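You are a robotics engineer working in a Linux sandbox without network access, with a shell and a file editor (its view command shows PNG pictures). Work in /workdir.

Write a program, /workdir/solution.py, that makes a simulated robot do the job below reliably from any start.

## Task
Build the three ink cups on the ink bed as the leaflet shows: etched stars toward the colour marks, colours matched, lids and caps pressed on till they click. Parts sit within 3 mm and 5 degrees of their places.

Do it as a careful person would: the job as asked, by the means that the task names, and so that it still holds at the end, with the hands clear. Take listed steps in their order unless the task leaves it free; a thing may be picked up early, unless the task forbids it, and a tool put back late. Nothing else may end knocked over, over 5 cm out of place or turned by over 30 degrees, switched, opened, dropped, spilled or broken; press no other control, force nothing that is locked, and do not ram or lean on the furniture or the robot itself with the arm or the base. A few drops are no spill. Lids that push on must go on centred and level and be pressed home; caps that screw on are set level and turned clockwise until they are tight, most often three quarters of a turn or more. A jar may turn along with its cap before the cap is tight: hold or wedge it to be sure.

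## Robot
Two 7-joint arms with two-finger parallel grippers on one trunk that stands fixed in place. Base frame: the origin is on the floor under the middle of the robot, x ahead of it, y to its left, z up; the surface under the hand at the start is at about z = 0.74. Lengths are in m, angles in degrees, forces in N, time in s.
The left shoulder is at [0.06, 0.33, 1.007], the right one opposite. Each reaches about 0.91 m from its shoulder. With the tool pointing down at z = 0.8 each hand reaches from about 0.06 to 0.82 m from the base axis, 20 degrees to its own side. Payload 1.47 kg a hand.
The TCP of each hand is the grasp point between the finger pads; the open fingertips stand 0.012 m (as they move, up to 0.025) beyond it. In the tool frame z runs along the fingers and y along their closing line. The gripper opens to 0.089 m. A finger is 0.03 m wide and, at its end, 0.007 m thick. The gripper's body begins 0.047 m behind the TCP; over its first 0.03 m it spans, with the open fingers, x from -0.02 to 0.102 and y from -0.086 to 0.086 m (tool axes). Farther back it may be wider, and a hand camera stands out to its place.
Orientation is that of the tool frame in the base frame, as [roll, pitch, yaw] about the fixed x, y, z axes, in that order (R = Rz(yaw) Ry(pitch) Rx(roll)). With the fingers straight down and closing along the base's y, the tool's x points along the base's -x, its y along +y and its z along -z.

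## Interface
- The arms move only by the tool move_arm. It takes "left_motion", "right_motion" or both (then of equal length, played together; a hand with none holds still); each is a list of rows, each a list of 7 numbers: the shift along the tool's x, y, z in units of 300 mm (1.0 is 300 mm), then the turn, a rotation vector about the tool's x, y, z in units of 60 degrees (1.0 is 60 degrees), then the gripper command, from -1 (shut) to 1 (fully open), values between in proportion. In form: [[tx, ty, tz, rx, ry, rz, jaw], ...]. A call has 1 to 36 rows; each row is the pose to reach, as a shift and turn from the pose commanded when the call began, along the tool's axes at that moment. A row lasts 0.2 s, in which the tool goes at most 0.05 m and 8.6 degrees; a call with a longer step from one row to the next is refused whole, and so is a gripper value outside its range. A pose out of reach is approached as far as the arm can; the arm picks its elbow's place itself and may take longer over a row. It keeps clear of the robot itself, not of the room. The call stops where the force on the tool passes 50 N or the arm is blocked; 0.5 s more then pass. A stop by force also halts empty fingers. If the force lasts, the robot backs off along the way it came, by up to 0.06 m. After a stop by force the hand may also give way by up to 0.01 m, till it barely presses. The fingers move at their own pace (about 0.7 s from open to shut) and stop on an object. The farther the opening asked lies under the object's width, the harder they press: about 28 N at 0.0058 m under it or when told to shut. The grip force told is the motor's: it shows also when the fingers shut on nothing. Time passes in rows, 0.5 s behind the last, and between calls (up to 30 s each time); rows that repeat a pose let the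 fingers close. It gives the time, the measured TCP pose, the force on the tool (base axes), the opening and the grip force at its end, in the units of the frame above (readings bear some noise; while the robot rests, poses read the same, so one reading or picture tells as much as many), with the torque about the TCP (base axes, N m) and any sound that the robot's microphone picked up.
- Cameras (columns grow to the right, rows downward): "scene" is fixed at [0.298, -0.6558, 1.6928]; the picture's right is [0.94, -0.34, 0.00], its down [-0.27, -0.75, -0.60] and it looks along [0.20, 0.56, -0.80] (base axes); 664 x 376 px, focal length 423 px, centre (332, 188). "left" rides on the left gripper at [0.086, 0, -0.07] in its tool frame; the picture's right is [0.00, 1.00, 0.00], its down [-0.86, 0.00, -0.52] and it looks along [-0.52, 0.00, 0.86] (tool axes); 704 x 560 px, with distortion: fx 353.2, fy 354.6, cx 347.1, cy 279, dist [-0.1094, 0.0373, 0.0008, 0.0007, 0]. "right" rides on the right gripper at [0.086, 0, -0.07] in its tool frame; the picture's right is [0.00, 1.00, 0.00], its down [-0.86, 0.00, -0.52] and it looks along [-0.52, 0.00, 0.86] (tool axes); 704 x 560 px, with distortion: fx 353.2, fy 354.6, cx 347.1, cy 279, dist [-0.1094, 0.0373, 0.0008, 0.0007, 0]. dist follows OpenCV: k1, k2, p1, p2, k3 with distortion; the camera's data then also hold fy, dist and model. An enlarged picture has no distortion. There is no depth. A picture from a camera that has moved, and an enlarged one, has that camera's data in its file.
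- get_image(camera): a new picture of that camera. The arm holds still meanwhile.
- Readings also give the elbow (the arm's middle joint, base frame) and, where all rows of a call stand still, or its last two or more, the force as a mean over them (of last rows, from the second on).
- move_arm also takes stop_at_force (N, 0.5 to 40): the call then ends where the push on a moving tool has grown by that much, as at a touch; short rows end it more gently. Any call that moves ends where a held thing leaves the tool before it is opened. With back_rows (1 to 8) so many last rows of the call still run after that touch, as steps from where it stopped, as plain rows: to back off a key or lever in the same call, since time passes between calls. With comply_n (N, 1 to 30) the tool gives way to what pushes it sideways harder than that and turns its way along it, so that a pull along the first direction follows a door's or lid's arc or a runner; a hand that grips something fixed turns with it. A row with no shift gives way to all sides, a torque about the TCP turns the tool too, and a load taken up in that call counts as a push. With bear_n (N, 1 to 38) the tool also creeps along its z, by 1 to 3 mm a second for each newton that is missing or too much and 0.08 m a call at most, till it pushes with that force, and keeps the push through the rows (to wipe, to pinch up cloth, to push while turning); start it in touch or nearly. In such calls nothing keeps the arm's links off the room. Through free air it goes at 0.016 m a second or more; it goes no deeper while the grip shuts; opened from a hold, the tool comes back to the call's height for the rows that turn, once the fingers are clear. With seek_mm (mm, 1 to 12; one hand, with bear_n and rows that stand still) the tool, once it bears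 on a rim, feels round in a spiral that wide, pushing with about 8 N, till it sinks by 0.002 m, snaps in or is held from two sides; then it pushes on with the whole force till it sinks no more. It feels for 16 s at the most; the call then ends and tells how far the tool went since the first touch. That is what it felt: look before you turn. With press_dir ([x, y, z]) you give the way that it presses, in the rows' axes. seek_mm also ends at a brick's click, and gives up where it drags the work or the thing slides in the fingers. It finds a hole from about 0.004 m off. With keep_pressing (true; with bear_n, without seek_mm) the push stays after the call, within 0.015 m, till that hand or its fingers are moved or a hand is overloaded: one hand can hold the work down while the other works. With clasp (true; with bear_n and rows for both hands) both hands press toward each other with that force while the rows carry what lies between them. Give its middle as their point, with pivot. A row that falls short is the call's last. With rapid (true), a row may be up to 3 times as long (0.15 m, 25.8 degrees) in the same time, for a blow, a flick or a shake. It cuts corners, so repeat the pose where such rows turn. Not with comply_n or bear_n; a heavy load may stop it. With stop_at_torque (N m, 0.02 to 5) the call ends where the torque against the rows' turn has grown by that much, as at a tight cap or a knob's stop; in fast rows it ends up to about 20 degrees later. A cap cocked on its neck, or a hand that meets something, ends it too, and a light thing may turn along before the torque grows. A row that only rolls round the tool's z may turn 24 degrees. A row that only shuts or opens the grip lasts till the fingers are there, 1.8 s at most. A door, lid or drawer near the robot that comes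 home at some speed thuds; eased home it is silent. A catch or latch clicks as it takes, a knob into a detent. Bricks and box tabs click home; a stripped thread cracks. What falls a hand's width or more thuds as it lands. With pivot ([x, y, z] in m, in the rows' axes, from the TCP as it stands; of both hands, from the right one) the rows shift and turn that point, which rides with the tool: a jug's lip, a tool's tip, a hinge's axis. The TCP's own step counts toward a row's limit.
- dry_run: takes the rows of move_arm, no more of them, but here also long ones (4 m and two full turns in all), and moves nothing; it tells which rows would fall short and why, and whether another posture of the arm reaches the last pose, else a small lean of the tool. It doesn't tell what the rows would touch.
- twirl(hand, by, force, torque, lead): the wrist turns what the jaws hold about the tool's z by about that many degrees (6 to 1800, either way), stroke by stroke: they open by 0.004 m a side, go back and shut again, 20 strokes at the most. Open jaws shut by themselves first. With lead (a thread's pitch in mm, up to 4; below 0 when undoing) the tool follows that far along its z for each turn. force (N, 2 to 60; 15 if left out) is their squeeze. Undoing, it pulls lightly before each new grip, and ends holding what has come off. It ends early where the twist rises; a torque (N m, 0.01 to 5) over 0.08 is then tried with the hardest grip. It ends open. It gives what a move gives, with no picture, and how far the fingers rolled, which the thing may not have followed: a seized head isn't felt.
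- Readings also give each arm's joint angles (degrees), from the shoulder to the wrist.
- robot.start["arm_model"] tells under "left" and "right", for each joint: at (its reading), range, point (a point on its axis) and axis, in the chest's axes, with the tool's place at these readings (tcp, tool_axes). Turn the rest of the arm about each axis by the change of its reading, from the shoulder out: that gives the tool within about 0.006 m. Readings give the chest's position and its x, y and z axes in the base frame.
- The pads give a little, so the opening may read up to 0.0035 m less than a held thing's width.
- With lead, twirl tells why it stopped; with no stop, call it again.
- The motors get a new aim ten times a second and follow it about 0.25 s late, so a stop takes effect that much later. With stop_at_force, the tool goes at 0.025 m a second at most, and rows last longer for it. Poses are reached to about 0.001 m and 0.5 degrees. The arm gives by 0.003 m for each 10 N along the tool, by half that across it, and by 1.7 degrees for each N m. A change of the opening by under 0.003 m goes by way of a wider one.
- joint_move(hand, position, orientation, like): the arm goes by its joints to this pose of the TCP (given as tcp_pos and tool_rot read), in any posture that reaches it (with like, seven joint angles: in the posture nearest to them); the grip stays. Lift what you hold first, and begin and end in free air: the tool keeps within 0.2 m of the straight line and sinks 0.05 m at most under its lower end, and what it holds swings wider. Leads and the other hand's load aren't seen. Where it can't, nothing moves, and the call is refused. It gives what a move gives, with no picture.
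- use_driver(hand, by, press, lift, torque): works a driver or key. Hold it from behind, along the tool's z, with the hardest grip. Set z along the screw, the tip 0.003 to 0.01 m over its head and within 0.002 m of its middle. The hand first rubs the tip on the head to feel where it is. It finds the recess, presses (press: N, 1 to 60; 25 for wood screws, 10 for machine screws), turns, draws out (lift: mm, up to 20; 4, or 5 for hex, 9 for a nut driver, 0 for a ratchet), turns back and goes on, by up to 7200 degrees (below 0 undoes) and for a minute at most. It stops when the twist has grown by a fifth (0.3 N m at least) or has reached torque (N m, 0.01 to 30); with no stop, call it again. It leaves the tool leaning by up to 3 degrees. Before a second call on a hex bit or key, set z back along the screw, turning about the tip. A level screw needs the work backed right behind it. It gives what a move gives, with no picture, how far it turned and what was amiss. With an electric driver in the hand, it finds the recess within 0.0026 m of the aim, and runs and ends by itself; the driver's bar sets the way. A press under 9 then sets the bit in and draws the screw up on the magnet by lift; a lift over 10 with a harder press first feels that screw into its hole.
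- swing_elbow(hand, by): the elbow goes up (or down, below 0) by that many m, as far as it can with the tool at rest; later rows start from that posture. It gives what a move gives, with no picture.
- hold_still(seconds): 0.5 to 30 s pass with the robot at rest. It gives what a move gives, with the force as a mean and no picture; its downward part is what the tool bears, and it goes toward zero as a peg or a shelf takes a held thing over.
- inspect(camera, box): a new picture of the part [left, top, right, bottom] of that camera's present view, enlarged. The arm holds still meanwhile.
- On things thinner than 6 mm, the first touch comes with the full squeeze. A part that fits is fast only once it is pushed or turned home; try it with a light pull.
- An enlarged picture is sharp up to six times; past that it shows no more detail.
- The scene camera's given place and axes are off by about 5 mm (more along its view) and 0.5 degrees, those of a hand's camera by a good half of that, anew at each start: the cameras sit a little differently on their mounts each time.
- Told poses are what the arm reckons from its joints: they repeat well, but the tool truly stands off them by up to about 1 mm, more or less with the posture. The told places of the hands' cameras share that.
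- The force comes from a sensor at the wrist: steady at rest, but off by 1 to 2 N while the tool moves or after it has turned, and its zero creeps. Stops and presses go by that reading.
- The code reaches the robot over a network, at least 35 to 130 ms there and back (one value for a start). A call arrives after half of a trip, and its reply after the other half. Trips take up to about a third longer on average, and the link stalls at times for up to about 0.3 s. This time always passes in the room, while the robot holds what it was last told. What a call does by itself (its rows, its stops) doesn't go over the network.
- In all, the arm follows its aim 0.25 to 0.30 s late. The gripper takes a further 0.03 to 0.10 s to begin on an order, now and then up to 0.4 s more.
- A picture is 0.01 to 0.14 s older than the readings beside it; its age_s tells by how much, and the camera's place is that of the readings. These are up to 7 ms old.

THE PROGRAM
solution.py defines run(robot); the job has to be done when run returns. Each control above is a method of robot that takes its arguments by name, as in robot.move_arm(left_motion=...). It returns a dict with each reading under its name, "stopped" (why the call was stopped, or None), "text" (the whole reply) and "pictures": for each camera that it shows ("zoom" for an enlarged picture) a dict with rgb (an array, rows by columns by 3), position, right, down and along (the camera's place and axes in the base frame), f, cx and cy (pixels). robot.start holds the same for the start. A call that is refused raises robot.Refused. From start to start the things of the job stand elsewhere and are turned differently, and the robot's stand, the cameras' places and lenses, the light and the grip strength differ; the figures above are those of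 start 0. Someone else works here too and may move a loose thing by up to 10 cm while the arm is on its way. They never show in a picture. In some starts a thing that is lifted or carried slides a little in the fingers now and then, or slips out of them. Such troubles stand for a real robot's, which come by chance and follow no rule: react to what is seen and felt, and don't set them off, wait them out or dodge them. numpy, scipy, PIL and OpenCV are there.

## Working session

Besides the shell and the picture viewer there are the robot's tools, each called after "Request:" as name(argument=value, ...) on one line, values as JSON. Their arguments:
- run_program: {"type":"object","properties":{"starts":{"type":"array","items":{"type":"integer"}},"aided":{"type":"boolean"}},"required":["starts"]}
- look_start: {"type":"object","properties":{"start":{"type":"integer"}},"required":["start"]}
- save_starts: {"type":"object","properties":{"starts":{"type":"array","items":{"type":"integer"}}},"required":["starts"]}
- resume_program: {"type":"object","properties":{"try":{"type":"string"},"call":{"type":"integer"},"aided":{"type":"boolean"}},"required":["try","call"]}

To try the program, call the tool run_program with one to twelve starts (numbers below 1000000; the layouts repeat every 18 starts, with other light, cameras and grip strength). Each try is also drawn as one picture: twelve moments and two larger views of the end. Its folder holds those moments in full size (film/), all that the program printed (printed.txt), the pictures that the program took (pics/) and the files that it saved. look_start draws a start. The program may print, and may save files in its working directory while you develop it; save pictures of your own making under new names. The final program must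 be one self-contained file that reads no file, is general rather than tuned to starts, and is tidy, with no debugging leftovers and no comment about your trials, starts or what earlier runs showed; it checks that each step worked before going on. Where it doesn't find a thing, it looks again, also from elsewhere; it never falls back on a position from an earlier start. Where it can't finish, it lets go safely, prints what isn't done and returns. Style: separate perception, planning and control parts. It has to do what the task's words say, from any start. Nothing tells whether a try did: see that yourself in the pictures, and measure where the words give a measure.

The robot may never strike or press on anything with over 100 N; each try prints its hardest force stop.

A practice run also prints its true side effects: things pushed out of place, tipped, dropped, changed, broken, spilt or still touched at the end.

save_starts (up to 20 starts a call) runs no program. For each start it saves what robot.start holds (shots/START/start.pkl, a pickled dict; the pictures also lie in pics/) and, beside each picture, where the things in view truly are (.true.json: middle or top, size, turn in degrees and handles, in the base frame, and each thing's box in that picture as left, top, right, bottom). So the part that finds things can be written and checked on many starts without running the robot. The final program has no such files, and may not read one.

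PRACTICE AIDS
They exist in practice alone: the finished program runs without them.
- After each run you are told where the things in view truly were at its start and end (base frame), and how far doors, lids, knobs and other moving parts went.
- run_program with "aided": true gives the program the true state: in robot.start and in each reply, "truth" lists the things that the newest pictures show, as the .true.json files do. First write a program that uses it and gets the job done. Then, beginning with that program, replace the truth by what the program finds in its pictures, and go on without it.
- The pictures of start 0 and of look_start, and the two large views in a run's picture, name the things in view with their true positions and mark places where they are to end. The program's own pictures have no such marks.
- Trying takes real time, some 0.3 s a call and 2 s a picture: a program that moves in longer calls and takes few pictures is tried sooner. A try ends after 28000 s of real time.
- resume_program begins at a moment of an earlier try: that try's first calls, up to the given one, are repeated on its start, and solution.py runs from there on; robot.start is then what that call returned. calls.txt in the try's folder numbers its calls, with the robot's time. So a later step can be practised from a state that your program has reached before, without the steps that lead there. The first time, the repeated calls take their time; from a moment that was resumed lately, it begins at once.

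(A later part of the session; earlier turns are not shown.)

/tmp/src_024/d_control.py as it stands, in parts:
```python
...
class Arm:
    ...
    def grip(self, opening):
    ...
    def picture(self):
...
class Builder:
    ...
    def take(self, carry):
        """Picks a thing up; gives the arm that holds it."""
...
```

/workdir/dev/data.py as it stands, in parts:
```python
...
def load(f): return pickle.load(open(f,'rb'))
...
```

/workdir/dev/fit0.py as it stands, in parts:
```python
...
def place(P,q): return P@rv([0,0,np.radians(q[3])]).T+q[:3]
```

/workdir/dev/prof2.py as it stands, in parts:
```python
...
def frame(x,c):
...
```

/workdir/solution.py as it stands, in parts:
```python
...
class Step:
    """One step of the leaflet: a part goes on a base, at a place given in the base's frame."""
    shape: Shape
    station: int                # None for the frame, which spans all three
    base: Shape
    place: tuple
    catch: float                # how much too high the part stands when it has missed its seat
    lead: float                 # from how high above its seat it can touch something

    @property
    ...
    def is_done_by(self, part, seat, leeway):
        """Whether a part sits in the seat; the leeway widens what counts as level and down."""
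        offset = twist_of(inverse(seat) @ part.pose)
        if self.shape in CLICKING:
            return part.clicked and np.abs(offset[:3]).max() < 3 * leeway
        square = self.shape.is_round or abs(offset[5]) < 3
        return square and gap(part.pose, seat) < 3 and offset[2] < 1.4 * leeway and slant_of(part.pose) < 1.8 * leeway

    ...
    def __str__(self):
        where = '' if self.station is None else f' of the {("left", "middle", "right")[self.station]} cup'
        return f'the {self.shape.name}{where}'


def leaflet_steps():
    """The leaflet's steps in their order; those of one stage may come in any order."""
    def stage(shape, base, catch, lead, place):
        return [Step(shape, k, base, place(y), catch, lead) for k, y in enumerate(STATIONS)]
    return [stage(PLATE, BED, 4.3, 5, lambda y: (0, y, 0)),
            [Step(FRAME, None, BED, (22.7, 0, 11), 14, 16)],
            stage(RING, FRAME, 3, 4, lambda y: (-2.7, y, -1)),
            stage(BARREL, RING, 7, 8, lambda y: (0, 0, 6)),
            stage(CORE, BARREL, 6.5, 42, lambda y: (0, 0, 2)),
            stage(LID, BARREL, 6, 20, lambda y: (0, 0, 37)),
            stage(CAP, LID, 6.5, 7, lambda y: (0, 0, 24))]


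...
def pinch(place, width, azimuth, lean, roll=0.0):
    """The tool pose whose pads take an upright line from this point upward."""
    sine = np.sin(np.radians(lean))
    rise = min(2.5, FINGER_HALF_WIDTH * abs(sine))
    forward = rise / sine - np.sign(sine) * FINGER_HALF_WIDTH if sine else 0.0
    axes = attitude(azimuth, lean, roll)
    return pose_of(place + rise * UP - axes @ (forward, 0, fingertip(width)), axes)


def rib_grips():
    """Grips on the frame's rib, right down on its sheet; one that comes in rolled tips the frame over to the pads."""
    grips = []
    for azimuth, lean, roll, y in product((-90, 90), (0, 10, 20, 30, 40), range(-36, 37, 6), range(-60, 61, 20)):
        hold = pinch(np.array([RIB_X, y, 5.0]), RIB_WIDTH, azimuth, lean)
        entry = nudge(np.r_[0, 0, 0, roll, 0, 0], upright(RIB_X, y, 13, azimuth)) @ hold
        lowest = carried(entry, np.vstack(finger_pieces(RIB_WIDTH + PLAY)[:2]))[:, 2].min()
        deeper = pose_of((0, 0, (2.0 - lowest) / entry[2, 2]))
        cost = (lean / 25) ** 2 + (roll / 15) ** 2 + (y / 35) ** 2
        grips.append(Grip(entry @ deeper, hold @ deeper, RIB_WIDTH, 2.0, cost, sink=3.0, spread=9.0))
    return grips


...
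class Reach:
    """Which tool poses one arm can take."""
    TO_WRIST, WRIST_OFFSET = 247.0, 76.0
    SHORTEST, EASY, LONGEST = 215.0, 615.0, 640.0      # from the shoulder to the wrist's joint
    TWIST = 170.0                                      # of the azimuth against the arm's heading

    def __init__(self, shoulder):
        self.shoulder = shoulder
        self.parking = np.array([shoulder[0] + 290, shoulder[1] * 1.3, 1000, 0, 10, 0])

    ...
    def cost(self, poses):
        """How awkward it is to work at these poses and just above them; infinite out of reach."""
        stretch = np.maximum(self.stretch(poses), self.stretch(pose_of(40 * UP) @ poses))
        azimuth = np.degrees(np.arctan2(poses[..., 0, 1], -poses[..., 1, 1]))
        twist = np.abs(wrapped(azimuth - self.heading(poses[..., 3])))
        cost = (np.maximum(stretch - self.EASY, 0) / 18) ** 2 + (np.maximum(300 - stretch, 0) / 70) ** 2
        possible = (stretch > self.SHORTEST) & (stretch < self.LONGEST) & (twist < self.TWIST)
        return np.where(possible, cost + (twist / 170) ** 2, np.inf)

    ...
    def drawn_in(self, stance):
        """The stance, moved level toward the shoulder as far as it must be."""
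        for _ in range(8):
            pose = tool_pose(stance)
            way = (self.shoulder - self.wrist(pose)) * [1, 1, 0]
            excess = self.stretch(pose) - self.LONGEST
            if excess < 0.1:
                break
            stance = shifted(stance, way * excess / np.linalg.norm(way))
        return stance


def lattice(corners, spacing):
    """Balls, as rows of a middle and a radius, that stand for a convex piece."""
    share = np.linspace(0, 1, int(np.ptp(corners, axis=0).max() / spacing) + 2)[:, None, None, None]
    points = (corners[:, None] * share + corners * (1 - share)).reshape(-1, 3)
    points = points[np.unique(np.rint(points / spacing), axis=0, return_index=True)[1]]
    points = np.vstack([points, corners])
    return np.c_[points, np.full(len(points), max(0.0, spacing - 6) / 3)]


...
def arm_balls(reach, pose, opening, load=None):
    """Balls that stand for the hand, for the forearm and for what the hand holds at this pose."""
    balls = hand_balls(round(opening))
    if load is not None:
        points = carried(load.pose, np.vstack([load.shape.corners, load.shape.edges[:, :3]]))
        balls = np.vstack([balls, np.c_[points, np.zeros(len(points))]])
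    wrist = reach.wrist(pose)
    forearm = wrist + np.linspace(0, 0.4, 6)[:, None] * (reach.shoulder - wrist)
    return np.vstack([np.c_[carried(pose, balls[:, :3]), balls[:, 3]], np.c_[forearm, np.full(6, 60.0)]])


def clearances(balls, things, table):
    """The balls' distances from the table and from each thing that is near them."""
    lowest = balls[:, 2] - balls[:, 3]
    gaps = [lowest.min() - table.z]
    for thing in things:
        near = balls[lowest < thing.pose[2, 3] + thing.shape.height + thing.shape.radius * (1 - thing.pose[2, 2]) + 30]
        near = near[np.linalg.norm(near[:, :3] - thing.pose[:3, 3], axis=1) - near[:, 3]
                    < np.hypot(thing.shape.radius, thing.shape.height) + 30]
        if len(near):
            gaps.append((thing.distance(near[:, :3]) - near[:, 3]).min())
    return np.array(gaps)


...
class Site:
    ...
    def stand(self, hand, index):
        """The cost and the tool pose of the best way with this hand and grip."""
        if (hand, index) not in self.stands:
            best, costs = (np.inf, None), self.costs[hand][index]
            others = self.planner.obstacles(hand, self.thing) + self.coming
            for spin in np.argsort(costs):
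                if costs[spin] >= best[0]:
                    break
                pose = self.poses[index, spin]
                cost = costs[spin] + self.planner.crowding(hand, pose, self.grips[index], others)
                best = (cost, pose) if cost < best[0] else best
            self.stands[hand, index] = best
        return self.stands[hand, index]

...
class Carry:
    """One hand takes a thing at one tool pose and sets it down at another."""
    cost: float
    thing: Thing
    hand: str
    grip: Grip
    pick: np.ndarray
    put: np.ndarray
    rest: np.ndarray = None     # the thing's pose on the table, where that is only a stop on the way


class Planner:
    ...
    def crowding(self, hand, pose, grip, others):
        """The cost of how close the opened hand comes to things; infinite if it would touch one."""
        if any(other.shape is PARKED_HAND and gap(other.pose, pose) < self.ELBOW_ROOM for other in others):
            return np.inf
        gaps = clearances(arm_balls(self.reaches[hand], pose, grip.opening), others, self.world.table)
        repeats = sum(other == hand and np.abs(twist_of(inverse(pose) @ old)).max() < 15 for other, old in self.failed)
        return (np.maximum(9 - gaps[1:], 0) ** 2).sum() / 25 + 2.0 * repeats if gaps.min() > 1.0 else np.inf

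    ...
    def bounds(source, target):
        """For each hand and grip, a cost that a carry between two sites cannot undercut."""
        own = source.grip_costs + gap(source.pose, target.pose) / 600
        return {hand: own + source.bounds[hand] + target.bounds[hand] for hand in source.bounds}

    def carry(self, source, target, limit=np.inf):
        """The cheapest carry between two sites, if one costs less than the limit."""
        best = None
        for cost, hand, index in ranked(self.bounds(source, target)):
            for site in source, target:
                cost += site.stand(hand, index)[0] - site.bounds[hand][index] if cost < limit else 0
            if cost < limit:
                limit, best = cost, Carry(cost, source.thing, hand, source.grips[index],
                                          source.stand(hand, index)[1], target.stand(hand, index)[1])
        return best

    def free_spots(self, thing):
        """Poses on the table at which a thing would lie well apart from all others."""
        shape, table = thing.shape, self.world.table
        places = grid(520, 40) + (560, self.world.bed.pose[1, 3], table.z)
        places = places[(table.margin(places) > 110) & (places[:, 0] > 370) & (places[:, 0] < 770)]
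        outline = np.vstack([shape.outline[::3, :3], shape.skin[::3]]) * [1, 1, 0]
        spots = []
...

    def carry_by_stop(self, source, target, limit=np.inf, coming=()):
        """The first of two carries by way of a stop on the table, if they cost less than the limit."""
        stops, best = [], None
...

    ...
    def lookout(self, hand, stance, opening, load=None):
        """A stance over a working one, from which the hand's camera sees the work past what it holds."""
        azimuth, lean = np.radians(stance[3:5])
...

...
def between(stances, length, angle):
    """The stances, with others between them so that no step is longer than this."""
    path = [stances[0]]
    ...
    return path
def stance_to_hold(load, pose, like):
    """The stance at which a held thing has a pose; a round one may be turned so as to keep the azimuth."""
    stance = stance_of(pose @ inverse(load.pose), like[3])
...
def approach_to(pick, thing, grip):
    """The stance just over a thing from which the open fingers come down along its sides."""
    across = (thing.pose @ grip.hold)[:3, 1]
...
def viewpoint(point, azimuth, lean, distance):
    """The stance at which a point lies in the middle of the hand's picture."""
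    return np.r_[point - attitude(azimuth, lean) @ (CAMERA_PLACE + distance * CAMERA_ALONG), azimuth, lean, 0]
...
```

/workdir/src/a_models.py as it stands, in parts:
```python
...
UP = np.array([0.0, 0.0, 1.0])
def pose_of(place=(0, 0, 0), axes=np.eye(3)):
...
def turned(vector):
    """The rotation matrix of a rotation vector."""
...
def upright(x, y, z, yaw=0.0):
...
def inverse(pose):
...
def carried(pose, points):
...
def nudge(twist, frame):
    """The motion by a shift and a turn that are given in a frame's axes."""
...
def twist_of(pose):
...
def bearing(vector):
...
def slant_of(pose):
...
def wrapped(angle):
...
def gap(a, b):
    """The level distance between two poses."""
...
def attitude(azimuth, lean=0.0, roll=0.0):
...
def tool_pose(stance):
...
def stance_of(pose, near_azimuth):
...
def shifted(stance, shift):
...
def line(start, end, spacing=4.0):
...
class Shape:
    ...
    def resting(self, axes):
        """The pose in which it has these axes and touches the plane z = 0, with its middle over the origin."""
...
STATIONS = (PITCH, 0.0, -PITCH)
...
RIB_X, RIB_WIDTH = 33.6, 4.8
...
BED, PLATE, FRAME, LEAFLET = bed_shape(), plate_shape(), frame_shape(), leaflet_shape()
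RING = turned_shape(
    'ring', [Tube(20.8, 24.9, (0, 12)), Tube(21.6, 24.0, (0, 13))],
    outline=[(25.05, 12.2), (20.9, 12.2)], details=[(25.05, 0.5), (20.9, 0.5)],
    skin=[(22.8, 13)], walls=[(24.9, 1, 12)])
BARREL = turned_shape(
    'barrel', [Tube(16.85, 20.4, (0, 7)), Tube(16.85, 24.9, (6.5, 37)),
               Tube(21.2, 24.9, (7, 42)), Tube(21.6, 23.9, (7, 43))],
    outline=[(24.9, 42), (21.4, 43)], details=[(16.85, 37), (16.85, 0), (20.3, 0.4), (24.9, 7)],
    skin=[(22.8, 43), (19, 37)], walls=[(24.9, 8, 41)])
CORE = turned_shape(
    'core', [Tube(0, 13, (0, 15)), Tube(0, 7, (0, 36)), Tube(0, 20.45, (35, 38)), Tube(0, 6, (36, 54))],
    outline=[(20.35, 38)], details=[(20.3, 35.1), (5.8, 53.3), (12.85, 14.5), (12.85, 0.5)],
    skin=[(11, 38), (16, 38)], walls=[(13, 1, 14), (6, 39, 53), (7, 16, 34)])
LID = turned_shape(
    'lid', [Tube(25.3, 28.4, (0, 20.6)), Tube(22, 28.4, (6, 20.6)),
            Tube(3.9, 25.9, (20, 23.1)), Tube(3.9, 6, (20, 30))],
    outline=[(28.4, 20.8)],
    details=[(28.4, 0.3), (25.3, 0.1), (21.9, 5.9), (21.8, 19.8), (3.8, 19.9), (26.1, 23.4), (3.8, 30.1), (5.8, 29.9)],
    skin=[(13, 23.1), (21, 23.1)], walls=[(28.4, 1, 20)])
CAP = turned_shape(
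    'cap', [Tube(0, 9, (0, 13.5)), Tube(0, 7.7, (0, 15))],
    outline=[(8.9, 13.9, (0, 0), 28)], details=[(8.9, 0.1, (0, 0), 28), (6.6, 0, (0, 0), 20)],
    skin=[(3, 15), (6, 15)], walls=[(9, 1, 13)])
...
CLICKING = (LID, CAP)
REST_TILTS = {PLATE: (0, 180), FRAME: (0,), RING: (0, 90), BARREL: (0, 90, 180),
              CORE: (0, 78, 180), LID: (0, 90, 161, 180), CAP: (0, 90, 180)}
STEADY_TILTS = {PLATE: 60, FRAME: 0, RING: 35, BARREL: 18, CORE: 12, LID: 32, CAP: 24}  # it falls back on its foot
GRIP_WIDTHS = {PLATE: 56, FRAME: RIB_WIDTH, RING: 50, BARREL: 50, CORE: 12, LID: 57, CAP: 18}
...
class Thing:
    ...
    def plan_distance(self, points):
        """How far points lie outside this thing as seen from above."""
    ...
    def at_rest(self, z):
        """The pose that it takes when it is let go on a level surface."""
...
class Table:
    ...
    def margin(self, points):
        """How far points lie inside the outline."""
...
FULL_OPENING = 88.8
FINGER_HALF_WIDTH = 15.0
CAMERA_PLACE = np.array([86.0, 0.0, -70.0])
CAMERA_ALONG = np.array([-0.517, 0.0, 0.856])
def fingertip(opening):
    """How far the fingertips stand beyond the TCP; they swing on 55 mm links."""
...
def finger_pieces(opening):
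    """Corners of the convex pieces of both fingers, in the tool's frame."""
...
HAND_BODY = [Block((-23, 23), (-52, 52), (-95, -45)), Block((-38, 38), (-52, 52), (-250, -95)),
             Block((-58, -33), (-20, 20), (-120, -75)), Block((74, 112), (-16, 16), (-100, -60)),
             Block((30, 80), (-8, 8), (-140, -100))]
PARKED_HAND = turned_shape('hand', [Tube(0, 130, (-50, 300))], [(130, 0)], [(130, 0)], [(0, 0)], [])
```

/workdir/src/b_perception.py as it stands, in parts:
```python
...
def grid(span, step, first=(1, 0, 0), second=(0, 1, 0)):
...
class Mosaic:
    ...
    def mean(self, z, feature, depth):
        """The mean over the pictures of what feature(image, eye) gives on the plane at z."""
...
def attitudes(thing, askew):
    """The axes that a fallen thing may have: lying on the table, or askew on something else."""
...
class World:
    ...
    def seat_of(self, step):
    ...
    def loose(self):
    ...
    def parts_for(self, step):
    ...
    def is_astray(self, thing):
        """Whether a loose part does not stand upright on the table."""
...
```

```bash
cd /workdir; cat > src/c_planning.py <<'EOF'


# ============================================================================
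# Planning
# ============================================================================

@dataclass(eq=False)
class Step:
    """One step of the leaflet: a part goes on a base, at a place given in the base's frame."""
    shape: Shape
    station: int                # None for the frame, which spans all three
    base: Shape
    place: tuple
    catch: float                # how much too high the part stands when it has missed its seat
    lead: float                 # from how high above its seat it can touch something

    @property
    def key(self):
        return self.shape, self.station

    @property
    def base_key(self):
        return self.base, self.station if self.base.is_round else None

    def is_done_by(self, part, seat, leeway):
        """Whether a part sits in the seat; the leeway widens what counts as level and down."""
        offset = twist_of(inverse(seat) @ part.pose)
        if self.shape in CLICKING:
            return part.clicked and np.abs(offset[:3]).max() < 3 * leeway
        square = self.shape.is_round or abs(offset[5]) < 3
        return square and gap(part.pose, seat) < 3 and offset[2] < 1.4 * leeway and slant_of(part.pose) < 1.8 * leeway

    def is_felt_home(self, touch, height, leeway):
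        """Whether a part is down, by its height over the seat or by how far it has sunk since its first touch."""
        slack = leeway + (2.5 if self.shape is FRAME else 1.3)
        return height < slack or height < slack + 2 and touch - height > self.catch - 1

    def __str__(self):
        where = '' if self.station is None else f' of the {("left", "middle", "right")[self.station]} cup'
        return f'the {self.shape.name}{where}'


def leaflet_stages():
    """The leaflet's steps in their order; those of one stage may come in any order."""
    def stage(shape, base, catch, lead, place):
        return [Step(shape, k, base, place(y), catch, lead) for k, y in enumerate(STATIONS)]
    return [stage(PLATE, BED, 4.3, 5, lambda y: (0, y, 0)),
            [Step(FRAME, None, BED, (22.7, 0, 11), 14, 16)],
            stage(RING, FRAME, 3, 4, lambda y: (-2.7, y, -1)),
            stage(BARREL, RING, 7, 8, lambda y: (0, 0, 6)),
            stage(CORE, BARREL, 6.5, 42, lambda y: (0, 0, 2)),
            stage(LID, BARREL, 6, 20, lambda y: (0, 0, 37)),
            stage(CAP, LID, 6.5, 7, lambda y: (0, 0, 24))]


STAGES = leaflet_stages()
PLAY = 12.0     # how much wider than a thing the fingers open round it


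def stages_left(seated):
    stages = [[step for step in stage if step.key not in seated] for stage in STAGES]
    return [stage for stage in stages if stage]


def lattice(corners, spacing):
    """Balls, as rows of a middle and a radius, that stand for a convex piece."""
    share = np.linspace(0, 1, int(np.ptp(corners, axis=0).max() / spacing) + 2)[:, None, None, None]
    points = (corners[:, None] * share + corners * (1 - share)).reshape(-1, 3)
    points = points[np.unique(np.rint(points / spacing), axis=0, return_index=True)[1]]
    points = np.vstack([points, corners])
    return np.c_[points, np.full(len(points), max(0.0, spacing - 6) / 3)]


@lru_cache(maxsize=None)
def hand_balls(opening):
    fingers = [lattice(piece, spacing) for piece, spacing in zip(finger_pieces(opening), (4, 4, 6, 6, 9, 9, 10, 10))]
    return np.vstack(fingers + [lattice(block.corners(), 15) for block in HAND_BODY])


@lru_cache(maxsize=None)
def outermost_balls(width):
    """Those that can be the hand's lowest while it shuts on a thing of this width."""
    balls = np.vstack([hand_balls(round(width)), hand_balls(round(width + PLAY))])
    return balls[ConvexHull(balls[:, :3]).vertices]


@dataclass(eq=False)
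class Grip:
    entry: np.ndarray           # the tool in the thing's frame as the fingers shut
    hold: np.ndarray            # and once the thing has lined up with the pads
    width: float
    cost: float
    sink: float = 0.0           # how much deeper the fingers feel for something to rest on
    spread: float = 3.0         # by how much more than the width the shut fingers may stand open

    @property
    def opening(self):
        return self.width + PLAY

    def is_shut_on_it(self, opening):
        return self.width - min(4.0, self.width / 3) < opening < self.width + self.spread


def pinch(place, width, azimuth, lean):
    """The tool pose whose pads take an upright line from this point upward."""
    sine = np.sin(np.radians(lean))
    rise = min(2.5, FINGER_HALF_WIDTH * abs(sine))
    forward = rise / sine - np.sign(sine) * FINGER_HALF_WIDTH if sine else 0.0
    axes = attitude(azimuth, lean)
    return pose_of(place + rise * UP - axes @ (forward, 0, fingertip(width)), axes)


def rib_grips():
    """Grips on the frame's rib, right down on its sheet; one that comes in rolled tips the frame over to the pads."""
    grips = []
    for azimuth, lean, roll, y in product((-90, 90), (0, 10, 20, 30, 40), range(-36, 37, 6), range(-60, 61, 20)):
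        hold = pinch(np.array([RIB_X, y, 5.0]), RIB_WIDTH, azimuth, lean)
        entry = nudge(np.r_[0, 0, 0, roll, 0, 0], upright(RIB_X, y, 13, azimuth)) @ hold
        lowest = carried(entry, np.vstack(finger_pieces(RIB_WIDTH + PLAY)[:2]))[:, 2].min()
        deeper = pose_of((0, 0, (2.0 - lowest) / entry[2, 2]))
        cost = (lean / 25) ** 2 + (roll / 18) ** 2 + (y / 35) ** 2
        grips.append(Grip(entry @ deeper, hold @ deeper, RIB_WIDTH, cost, sink=3.0, spread=9.0))
    return grips


@lru_cache(maxsize=None)
def grips_of(shape):
    """The grips with which a thing can be fitted into its seat."""
    if shape is FRAME:
        return rib_grips()
    width = GRIP_WIDTHS[shape]
    heights = {PLATE: [2.5], RING: [2.5, 5], BARREL: [22], CORE: [39.5, 42.5], LID: [3], CAP: [2.5]}[shape]
    ways = [(0, 0)] if shape.is_round else product((0, 180), (0, -12, 12))
    grips = []
    for (azimuth, x), z, lean in product(ways, heights, (-15, 0, 10, 20, 28, 35, 42, 50, 57)):
        pose = pinch(np.array([x, 0, z]), width, azimuth, lean)
        grips.append(Grip(pose, pose, width, (lean / 20) ** 2 + (x / 10) ** 2 + (z - heights[0]) / 10 + (lean < 0)))
    return grips


@lru_cache(maxsize=None)
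def all_grips_of(shape):
    """Those, and grips from all round on a thing's flanks for when it does not stand upright."""
    flanks = [(2 * radius, line(low * UP, high * UP, 0.5)[:, :3], 0) for radius, low, high in shape.walls]
    if shape is PLATE:
        flanks = [(GRIP_WIDTHS[PLATE], line((-40, 0, 5), (40, 0, 5), 0.5)[:, :3], azimuth) for azimuth in (0, 180)]
    grips = list(grips_of(shape))
    ways = product(flanks, (0.15, 0.5, 0.85), range(-180, 180, 10), (-11, 0, 11), (3, 7, 13))
    for (width, flank, azimuth), share, lean, across, depth in ways:
        axes, anchor, tip = attitude(azimuth, lean), flank[int(share * len(flank))], fingertip(width)
        pose = pose_of(anchor - axes @ (across, 0, tip - depth), axes)
        x, _, z = carried(inverse(pose), flank).T
        held = flank[(np.abs(x) < FINGER_HALF_WIDTH) & (z < tip)]
        fingers = np.vstack([hand_balls(round(width + play)) for play in (3, PLAY)])
        if len(held) >= 10 and (shape.distance(carried(pose, fingers[:, :3])) - fingers[:, 3]).min() > 0.8:
            lever = np.linalg.norm(held.mean(0) - shape.height / 2 * UP)
            grips.append(Grip(pose, pose, width, 1.0 + 40 / len(held) + 3 / depth + (lever / 18) ** 2))
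    return grips


class Reach:
    """Which tool poses one arm can take."""
    TO_WRIST, WRIST_OFFSET = 247.0, 76.0
    SHORTEST, EASY, LONGEST = 215.0, 615.0, 640.0      # from the shoulder to the wrist's joint
    TWIST = 170.0                                      # of the azimuth against the arm's heading

    def __init__(self, shoulder):
        self.shoulder = shoulder
        self.parking = np.array([shoulder[0] + 290, shoulder[1] * 1.3, 1000, 0, 10, 0])

    def wrist(self, poses):
        along = poses[..., :3, 2]
        behind = poses[..., :3, 3] - self.TO_WRIST * along
        aside = self.shoulder - behind
        aside = aside - along * (aside * along).sum(-1, keepdims=True)
        return behind + self.WRIST_OFFSET * aside / np.linalg.norm(aside, axis=-1, keepdims=True)

    def stretch(self, poses):
        return np.linalg.norm(self.wrist(poses) - self.shoulder, axis=-1)

    def heading(self, places):
        way = places[..., :3] - self.shoulder
        return np.degrees(np.arctan2(way[..., 1], way[..., 0]))

    def distance(self, place):
        return np.linalg.norm((place[:3] - self.shoulder)[:2])

    def cost(self, poses):
        """How awkward it is to work at these poses and just above them; infinite out of reach."""
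        stretch = np.maximum(self.stretch(poses), self.stretch(pose_of(40 * UP) @ poses))
        azimuth = np.degrees(np.arctan2(poses[..., 0, 1], -poses[..., 1, 1]))
        twist = np.abs(wrapped(azimuth - self.heading(poses[..., 3])))
        cost = (np.maximum(stretch - self.EASY, 0) / 18) ** 2 + (np.maximum(300 - stretch, 0) / 70) ** 2
        possible = (stretch > self.SHORTEST) & (stretch < self.LONGEST) & (twist < self.TWIST)
        return np.where(possible, cost + (twist / 170) ** 2, np.inf)

    def stance(self, pose):
        return stance_of(pose, self.heading(pose[:3, 3]))

    def nearer(self, stance, by):
        way = (self.shoulder - stance[:3]) * [1, 1, 0]
        return shifted(stance, by * way / np.linalg.norm(way))

    def drawn_in(self, stance):
        """The stance, moved level toward the shoulder as far as it must be."""
        for _ in range(8):
            excess = self.stretch(tool_pose(stance)) - self.LONGEST
            if excess < 0.1:
                break
            stance = self.nearer(stance, excess)
        return stance


def arm_balls(reach, pose, opening, load=None):
    """Balls that stand for the hand, for the forearm and for what the hand holds at this pose."""
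    balls = hand_balls(round(opening))
    if load is not None:
        points = carried(load.pose, load.shape.surface)
        balls = np.vstack([balls, np.c_[points, np.zeros(len(points))]])
    wrist = reach.wrist(pose)
    forearm = wrist + np.linspace(0, 0.4, 6)[:, None] * (reach.shoulder - wrist)
    return np.vstack([np.c_[carried(pose, balls[:, :3]), balls[:, 3]], np.c_[forearm, np.full(6, 60.0)]])


def clearances(balls, things, table):
    """The balls' distances from the table and from each thing that is near them."""
    lowest = balls[:, 2] - balls[:, 3]
    gaps = [lowest.min() - table.z]
    for thing in things:
        corners = thing.corners
        near = (balls[:, :3] + balls[:, 3:] > corners.min(0) - 30) & (balls[:, :3] - balls[:, 3:] < corners.max(0) + 30)
        near = balls[near.all(1)]
        if len(near):
            gaps.append((thing.distance(near[:, :3]) - near[:, 3]).min())
    return np.array(gaps)


SPINS = np.array([upright(0, 0, 0, yaw) for yaw in range(0, 360, 10)])


def spins_of(shape, pose):
    """The poses that are all the same to a thing of this shape; the first has its y axis level."""
    return pose @ upright(0, 0, 0, bearing(pose[2])) @ SPINS if shape.is_round else pose[None]


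class Site:
    """The ways in which the hands can take a thing that has one of these poses, or set it down so.

    The cost of the tool's lean is 1 at the angle given as steep. A thing may be let go from as high as
    the drop, where the hand would else touch the table. Coming things count as if they were there.
    """

    def __init__(self, planner, thing, poses, grips, taking=False, steep=np.inf, drop=0.0, costs=0.0, coming=()):
        self.planner, self.thing, self.pose, self.grips, self.coming = planner, thing, poses[0], grips, list(coming)
        self.poses = poses @ np.array([grip.entry if taking else grip.hold for grip in grips])[:, None]
        widths, lift = np.array([grip.width for grip in grips]), np.zeros(self.poses.shape[:2])
        for width in set(widths):
            balls, heights = outermost_balls(width), self.poses[widths == width, :, 2]
            lowest = (heights[..., :3] @ balls[:, :3].T - balls[:, 3]).min(-1) + heights[..., 3]
            lift[widths == width] = np.maximum(planner.world.table.z + 1.2 - lowest, 0)
        self.poses[..., 2, 3] += lift
        roll, lean = np.degrees(np.arccos(np.clip(-self.poses[..., 2, 1:3], -1, 1))).transpose(2, 0, 1) - [[[90]], [[0]]]
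        ease = np.where((lift <= drop + 0.5) & (np.abs(roll) < 40) & (lean < 85),
                        costs + lift / 3 + (roll / 25) ** 2 + (lean / steep) ** 2, np.inf)
        self.costs = {hand: ease + reach.cost(self.poses) for hand, reach in planner.reaches.items()}
        self.bounds = {hand: costs.min(1) for hand, costs in self.costs.items()}
        self.grip_costs = np.array([grip.cost for grip in grips])
        self.stands = {}

    def stand(self, hand, index):
        """The cost and the tool pose of the best way with this hand and grip."""
        if (hand, index) not in self.stands:
            best, costs = (np.inf, None), self.costs[hand][index]
            others = self.planner.obstacles(hand, self.thing) + self.coming
            for spin in np.argsort(costs)[:len(SPINS)]:
                if costs[spin] >= best[0]:
                    break
                pose = self.poses[index, spin]
                cost = costs[spin] + self.planner.crowding(hand, pose, self.grips[index], others)
                best = (cost, pose) if cost < best[0] else best
            self.stands[hand, index] = best
        return self.stands[hand, index]

    def least_cost(self):
        least = np.inf
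        for bound, hand, index in ranked({hand: self.grip_costs + self.bounds[hand] for hand in self.bounds}):
            if bound < least:
                least = min(least, self.grip_costs[index] + self.stand(hand, index)[0])
        return least


class InHand:
    """Stands for the site of a thing that a hand holds already."""

    def __init__(self, hand, thing, grip):
        self.thing, self.pose, self.grips = thing, thing.pose, [grip]
        self.bounds, self.grip_costs = {hand: np.zeros(1)}, np.zeros(1)

    def stand(self, hand, index):
        return 0.0, None


def ranked(bounds):
    return sorted((bound, hand, index) for hand in bounds for index, bound in enumerate(bounds[hand]) if bound < np.inf)


@dataclass(eq=False)
class Carry:
    """One hand takes a thing at one tool pose and sets it down at another."""
    cost: float
    thing: Thing
    hand: str
    grip: Grip
    pick: np.ndarray
    put: np.ndarray
    step: Step = None           # the step that it does; without one the thing is left on the table

    @property
    def goal(self):
        """The thing as it is let go."""
        return replace(self.thing, pose=self.put @ inverse(self.grip.hold))


class Planner:
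    """Chooses what to carry next, and the hands, grips, stops on the table and routes for it."""
    STOP_COST = 4.0
    ELBOW_ROOM = 300.0          # between a working hand and a parked one
    HIGH = 940.0                # where a hand can swing about freely

    def __init__(self, reaches, world):
        self.reaches, self.world = reaches, world
        self.failed = []        # hands and tool poses at which something went wrong

    # Room

    def obstacles(self, hand, *without):
        parked = [Thing(PARKED_HAND, upright(*reach.parking[:3]))
                  for other, reach in self.reaches.items() if other != hand]
        return [thing for thing in self.world.things if thing not in without] + parked

    def crowding(self, hand, pose, grip, others):
        """The cost of how close the opened hand comes to things; infinite if it would touch one."""
        if any(other.shape is PARKED_HAND and gap(other.pose, pose) < self.ELBOW_ROOM for other in others):
            return np.inf
        gaps = clearances(arm_balls(self.reaches[hand], pose, grip.opening), others, self.world.table)
        repeats = sum(other == hand and np.abs(twist_of(inverse(pose) @ old)).max() < 15 for other, old in self.failed)
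        return (np.maximum(9 - gaps[1:], 0) ** 2).sum() / 25 + 2.0 * repeats if gaps.min() > 1.0 else np.inf

    def can_stand(self, hand, stance, opening, thing=None):
        pose, reach = tool_pose(stance), self.reaches[hand]
        gaps = clearances(arm_balls(reach, pose, opening), self.obstacles(hand, thing), self.world.table)
        return gaps[0] > -2 and gaps[1:].min(initial=0) > -0.8 and reach.stretch(pose) < reach.LONGEST + 4

    def spare_room(self, hand, stance, opening, load=None):
        """How much farther from everything the hand and its load are than they must be on their way."""
        balls = arm_balls(self.reaches[hand], tool_pose(stance), opening, load)
        berth = 18 if load is None else 11 + load.shape.radius / 10
        return clearances(balls, self.obstacles(hand), self.world.table).min() - berth

    def free_spots(self, thing):
        """Poses on the table at which a thing would lie well apart from all others."""
        shape, table = thing.shape, self.world.table
        places = grid(520, 40) + (560, self.world.bed.pose[1, 3], table.z)
        places = places[(table.margin(places) > 110) & (places[:, 0] > 370) & (places[:, 0] < 770)]
        outline = np.vstack([shape.outline[::3, :3], shape.skin[::3]]) * [1, 1, 0]
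        spots = []
        for yaw in [0] if shape.is_round else range(0, 360, 30):
            points = places[:, None] + outline @ turned(yaw * UP).T
            room = np.min([other.plan_distance(points).min(1) for other in self.world.things if other is not thing], 0)
            spots += [upright(*place, yaw) for place in places[(room > 25) & (table.margin(points).min(1) > 90)]]
        return spots

    # Carries

    def site(self, thing, pose, **options):
        return Site(self, thing, spins_of(thing.shape, pose), grips_of(thing.shape), **options)

    @staticmethod
    def bounds(source, target):
        """For each hand and grip, a cost that a carry between two sites cannot undercut."""
        own = source.grip_costs + gap(source.pose, target.pose) / 600
        return {hand: own + source.bounds[hand] + target.bounds[hand] for hand in source.bounds}

    def carry(self, source, target, limit=np.inf):
        """The cheapest carry between two sites, if one costs less than the limit."""
        best = None
        for cost, hand, index in ranked(self.bounds(source, target)):
            for site in source, target:
                cost += site.stand(hand, index)[0] - site.bounds[hand][index] if cost < limit else 0
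            if cost < limit:
                limit, best = cost, Carry(cost, source.thing, hand, source.grips[index],
                                          source.stand(hand, index)[1], target.stand(hand, index)[1])
        return best

    def carry_by_stop(self, source, target, limit=np.inf, coming=()):
        """The first of two carries by way of a stop on the table, if they cost less than the limit."""
        stops, best = [], None
        for spot in self.free_spots(source.thing):
            down, up = self.site(source.thing, spot), self.site(source.thing, spot, taking=True, coming=coming)
            legs = [min(map(np.min, self.bounds(*leg).values())) for leg in ((source, down), (up, target))]
            stops.append((sum(legs) + self.STOP_COST, down, up))
        for rank, (bound, down, up) in enumerate(sorted(stops, key=lambda stop: stop[0])[:60]):
            if bound >= limit or best and rank > 12:
                break
            first = self.carry(source, down, limit - self.STOP_COST)
            second = first and self.carry(up, target, limit - self.STOP_COST - first.cost)
            if second:
                limit = first.cost + second.cost + self.STOP_COST
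                best = replace(first, cost=limit)
        return best

    def fitting(self, step):
        """The first carry on the cheapest way by which a part gets to a step's seat."""
        seat, parts, best = self.world.seat_of(step), self.world.parts_for(step), None
        sites = [(self.site(part, part.pose, taking=True), self.site(part, seat, steep=18))
                 for part in [part for part in parts if self.world.is_astray(part)] or parts]
        for source, target in sites:
            best = self.carry(source, target, best.cost if best else np.inf) or best
        best = best and replace(best, step=step)
        for least, source, target in sorted(((source.least_cost(), source, target) for source, target in sites),
                                            key=lambda option: option[0]):
            if least + target.least_cost() + self.STOP_COST + 0.5 < (best.cost if best else np.inf):
                best = self.carry_by_stop(source, target, best.cost if best else np.inf) or best
        return best

    def making_way(self, stages):
        """A carry that takes a part out of a nook that the stages to come would make, if there is such a part."""
        seats, coming = {key: thing.pose for key, thing in self.world.seated.items()}, []
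        for step in (step for stage in stages for step in stage):
            seats[step.key] = seats[step.base_key] @ upright(*step.place)
            coming.append(Thing(step.shape, seats[step.key]))
        for part in self.world.loose():
            if part.shape is not stages[0][0].shape and self.world.bed.plan_distance(part.middle) < 160:
                now, later = (self.site(part, part.pose, taking=True, coming=things) for things in ((), coming))
                if later.least_cost() > now.least_cost() + self.STOP_COST:
                    carry = self.carry_by_stop(now, self.site(part, seats[part.shape, 1], steep=18), coming=coming)
                    if carry is not None:
                        return carry
        return None

    def landing(self, source, spot, tilt):
        """The site from which a thing that is let go comes to rest on a spot at this tilt."""
        shape, spins = source.thing.shape, SPINS if source.thing.shape.is_round else SPINS[:1]
        shares, leeway = np.array([0, -0.5, 0.5, -1, 1]), STEADY_TILTS[shape]
        tilts = leeway * shares
        if tilt:
            headings = [reach.heading(spot[:3, 3]) for reach in self.reaches.values()]
            spins = [upright(0, 0, 0, heading + side) for heading in headings for side in (-90, 90)]
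            tilts, shares = np.r_[tilt + 16 * shares, -tilt + 16 * shares], np.tile(shares, 2)
        poses = np.array([spot @ spin @ shape.resting(turned((0, angle, 0))) for spin in spins for angle in tilts])
        return Site(self, source.thing, poses, source.grips, steep=45, drop=10, costs=np.tile(4 * shares ** 2, len(spins)))

    def ways_down(self, source, tilts):
        """Carries that leave a thing on the table at one of these tilts, not far off, the cheapest first."""
        def remoteness(spot):
            return gap(spot, source.pose) / 2 + min(abs(self.reaches[hand].distance(spot[:3, 3]) - 500)
                                                    for hand in source.bounds)

        spots, carries = sorted(self.free_spots(source.thing), key=remoteness), []
        for batch in (spots[:10], spots[10::4]):
            if not carries:
                carries = [self.carry(source, self.landing(source, spot, tilt)) for spot in batch for tilt in tilts]
                carries = sorted(filter(None, carries), key=lambda carry: carry.cost)
        return carries

    def righting(self, thing, pose, stops):
        """The first carry of a way that leaves a thing upright on the table, after so many stops in other attitudes."""
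        source = Site(self, thing, spins_of(thing.shape, pose), all_grips_of(thing.shape), taking=True, steep=45)
        grips = [grip for grip, *bounds in zip(source.grips, *source.bounds.values()) if min(bounds) < np.inf]
        if not grips or source.least_cost() == np.inf:
            return None
        source = Site(self, thing, spins_of(thing.shape, pose), grips, taking=True, steep=45)
        for carry in self.ways_down(source, REST_TILTS[thing.shape][1:] if stops else [0])[:4]:
            if not stops or self.righting(thing, carry.goal.at_rest(self.world.table.z), stops - 1):
                return carry
        return None

    def tidying(self, things):
        """The first carry that helps to stand one of the things upright on a free spot."""
        carries = (self.righting(thing, thing.pose, stops) for thing in things for stops in range(3))
        return next(filter(None, carries), None)

    def way_out(self, hand, thing, grip):
        """A carry by which a hand sets what it holds down on the table, upright if it can."""
        source = InHand(hand, thing, grip)
        return next(iter(self.ways_down(source, [0]) or self.ways_down(source, REST_TILTS[thing.shape][1:])), None)

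    def next_step(self, stage):
        """The row is filled from the end that is farther from the parts."""
        offsets = [part.middle[1] - self.world.bed.pose[1, 3] for step in stage for part in self.world.parts_for(step)]
        middle = [step for step in stage if step.station == 1 and len(stage) < 3]
        return (middle or stage)[-1 if sum(offsets) > 0 else 0]

    def next_carry(self, stages):
        """What to do next: stand fallen parts up, make way, fit a part, or else clear the room round one."""
        world, step = self.world, self.next_step(stages[0])
        fallen = [part for part in world.loose() if world.is_astray(part) and part.shape is not FRAME]
        carry = self.tidying(sorted(fallen, key=lambda part: -part.middle[2]))
        if carry is None and step.shape is not PLATE:
            carry = self.making_way(stages)
        parts = world.parts_for(step)
        neighbours = [other for other in world.loose()
                      if any(other is not part and other.distance(part.corners).min() < 60 for part in parts)]
        return carry or self.fitting(step) or self.tidying(neighbours + parts)

    # Routes

    def lookout(self, hand, stance, opening, load=None):
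        """A stance over a working one, from which the hand's camera sees the work past what it holds."""
        azimuth, lean = np.radians(stance[3:5])
        back = 0 if load is None else -60 * np.tan(max(lean, 0)) * np.array([np.cos(azimuth), np.sin(azimuth), 0])
        return self.first_clear(hand, shifted(stance, back + 85 * UP), opening, load)

    def first_clear(self, hand, stance, opening, load=None):
        """The lowest stance in reach, from this one upward, that keeps its distance from everything."""
        for _ in range(40):
            option = self.reaches[hand].drawn_in(stance)
            room = self.spare_room(hand, option, opening, load)
            if room >= 0 or stance[2] > self.HIGH + 200:
                break
            stance = shifted(stance, np.clip(1 - room, 5, 25) * UP)
        return option

    def entry(self, hand, goal):
        """A high stance on the way from the parking place to a goal."""
        reach, stance = self.reaches[hand], np.r_[goal[:2], max(goal[2], self.HIGH), goal[3:5], 0]
        return self.first_clear(hand, reach.nearer(stance, max(reach.distance(stance) - 620, 0)), FULL_OPENING)

    def ways(self, hand, start, goal):
        """Level ways between two stances: straight, bent to either side, and by a place with room to turn."""
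        reach, middle = self.reaches[hand], (start + goal) / 2
        aside = turned((bearing(goal - start) + 90) * UP)[:, 0]
        yield [start, goal]
        for offset in (-60, 60, -130, 130):
            yield [start, shifted(middle, offset * aside), goal]
        for depth in (120, 240):
            hub = reach.nearer(middle, min(depth, reach.distance(middle) - 380))[:3]
            yield [start, np.r_[hub, start[3:]], np.r_[hub, goal[3:]], goal]

    def route(self, hand, start, goal, opening, load=None):
        """Stances that lead from the start over what is between to the goal; a load is carried low and gently."""
        reach, table = self.reaches[hand], self.world.table
        level, stride = (max(start[2], goal[2]), 40) if load is None else (min(start[2], goal[2]), 25)
        least, best = np.inf, None
        for way in self.ways(hand, *(np.r_[end[:2], level, end[3:]] for end in (start, goal))):
            stances = between(way, stride, 8)
            cost = len(stances) + sum(max(90 - table.margin(stance), 0) / 10 + max(330 - reach.distance(stance), 0) / 10
                                      for stance in stances if load is not None)
            heights = []
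            for stance in stances:
                if cost < least:
                    heights.append(self.first_clear(hand, stance, opening, load)[2])
                    cost += (heights[-1] - level) / 12 if heights[-1] < self.HIGH + 200 else np.inf
            if cost < least:
                heights = np.max([np.r_[heights[:1], heights[:-1]], heights, np.r_[heights[1:], heights[-1:]]], 0)
                least, best = cost, [np.r_[stance[:2], z, stance[3:]] for stance, z in zip(stances, heights)]
        return best and [reach.drawn_in(stance) for stance in between([start, *best, goal], 30, 8)[1:] or [goal]]


def between(stances, length, angle):
    """The stances, with others between them so that no step is longer than this."""
    path = [stances[0]]
    for start, end in zip(stances, stances[1:]):
        change = end - start
        count = int(np.ceil(max(np.linalg.norm(change[:3]) / length, np.abs(change[3:]).sum() / angle) - 1e-6))
        path += [start + change * (k + 1) / count for k in range(count)]
    return path


def stance_to_hold(load, pose, like):
    """The stance at which a held thing has a pose; a round one may be turned so as to keep the azimuth."""
    stance = stance_of(pose @ inverse(load.pose), like[3])
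    if load.shape.is_round:
        turn = nudge(np.r_[0, 0, 0, 0, 0, like[3] - stance[3]], pose_of(pose[:3, 3]))
        stance = stance_of(turn @ pose @ inverse(load.pose), like[3])
    return stance


def approach_to(pick, thing, grip):
    """The stance just over a thing from which the open fingers come down along its sides."""
    pose = tool_pose(pick)
    across = (pose @ inverse(grip.entry) @ grip.hold)[:3, 1]
    rise = thing.corners[:, 2].max() - carried(pose, np.vstack(finger_pieces(grip.width)[:2]))[:, 2].min()
    return shifted(pick, min(rise + 12, 90) * (UP - across * across[2]))


def viewpoint(point, azimuth, lean, distance):
    """The stance at which a point lies in the middle of the hand's picture."""
    return np.r_[point - attitude(azimuth, lean) @ (CAMERA_PLACE + distance * CAMERA_ALONG), azimuth, lean, 0]
EOF
```

```text
(no output)
```

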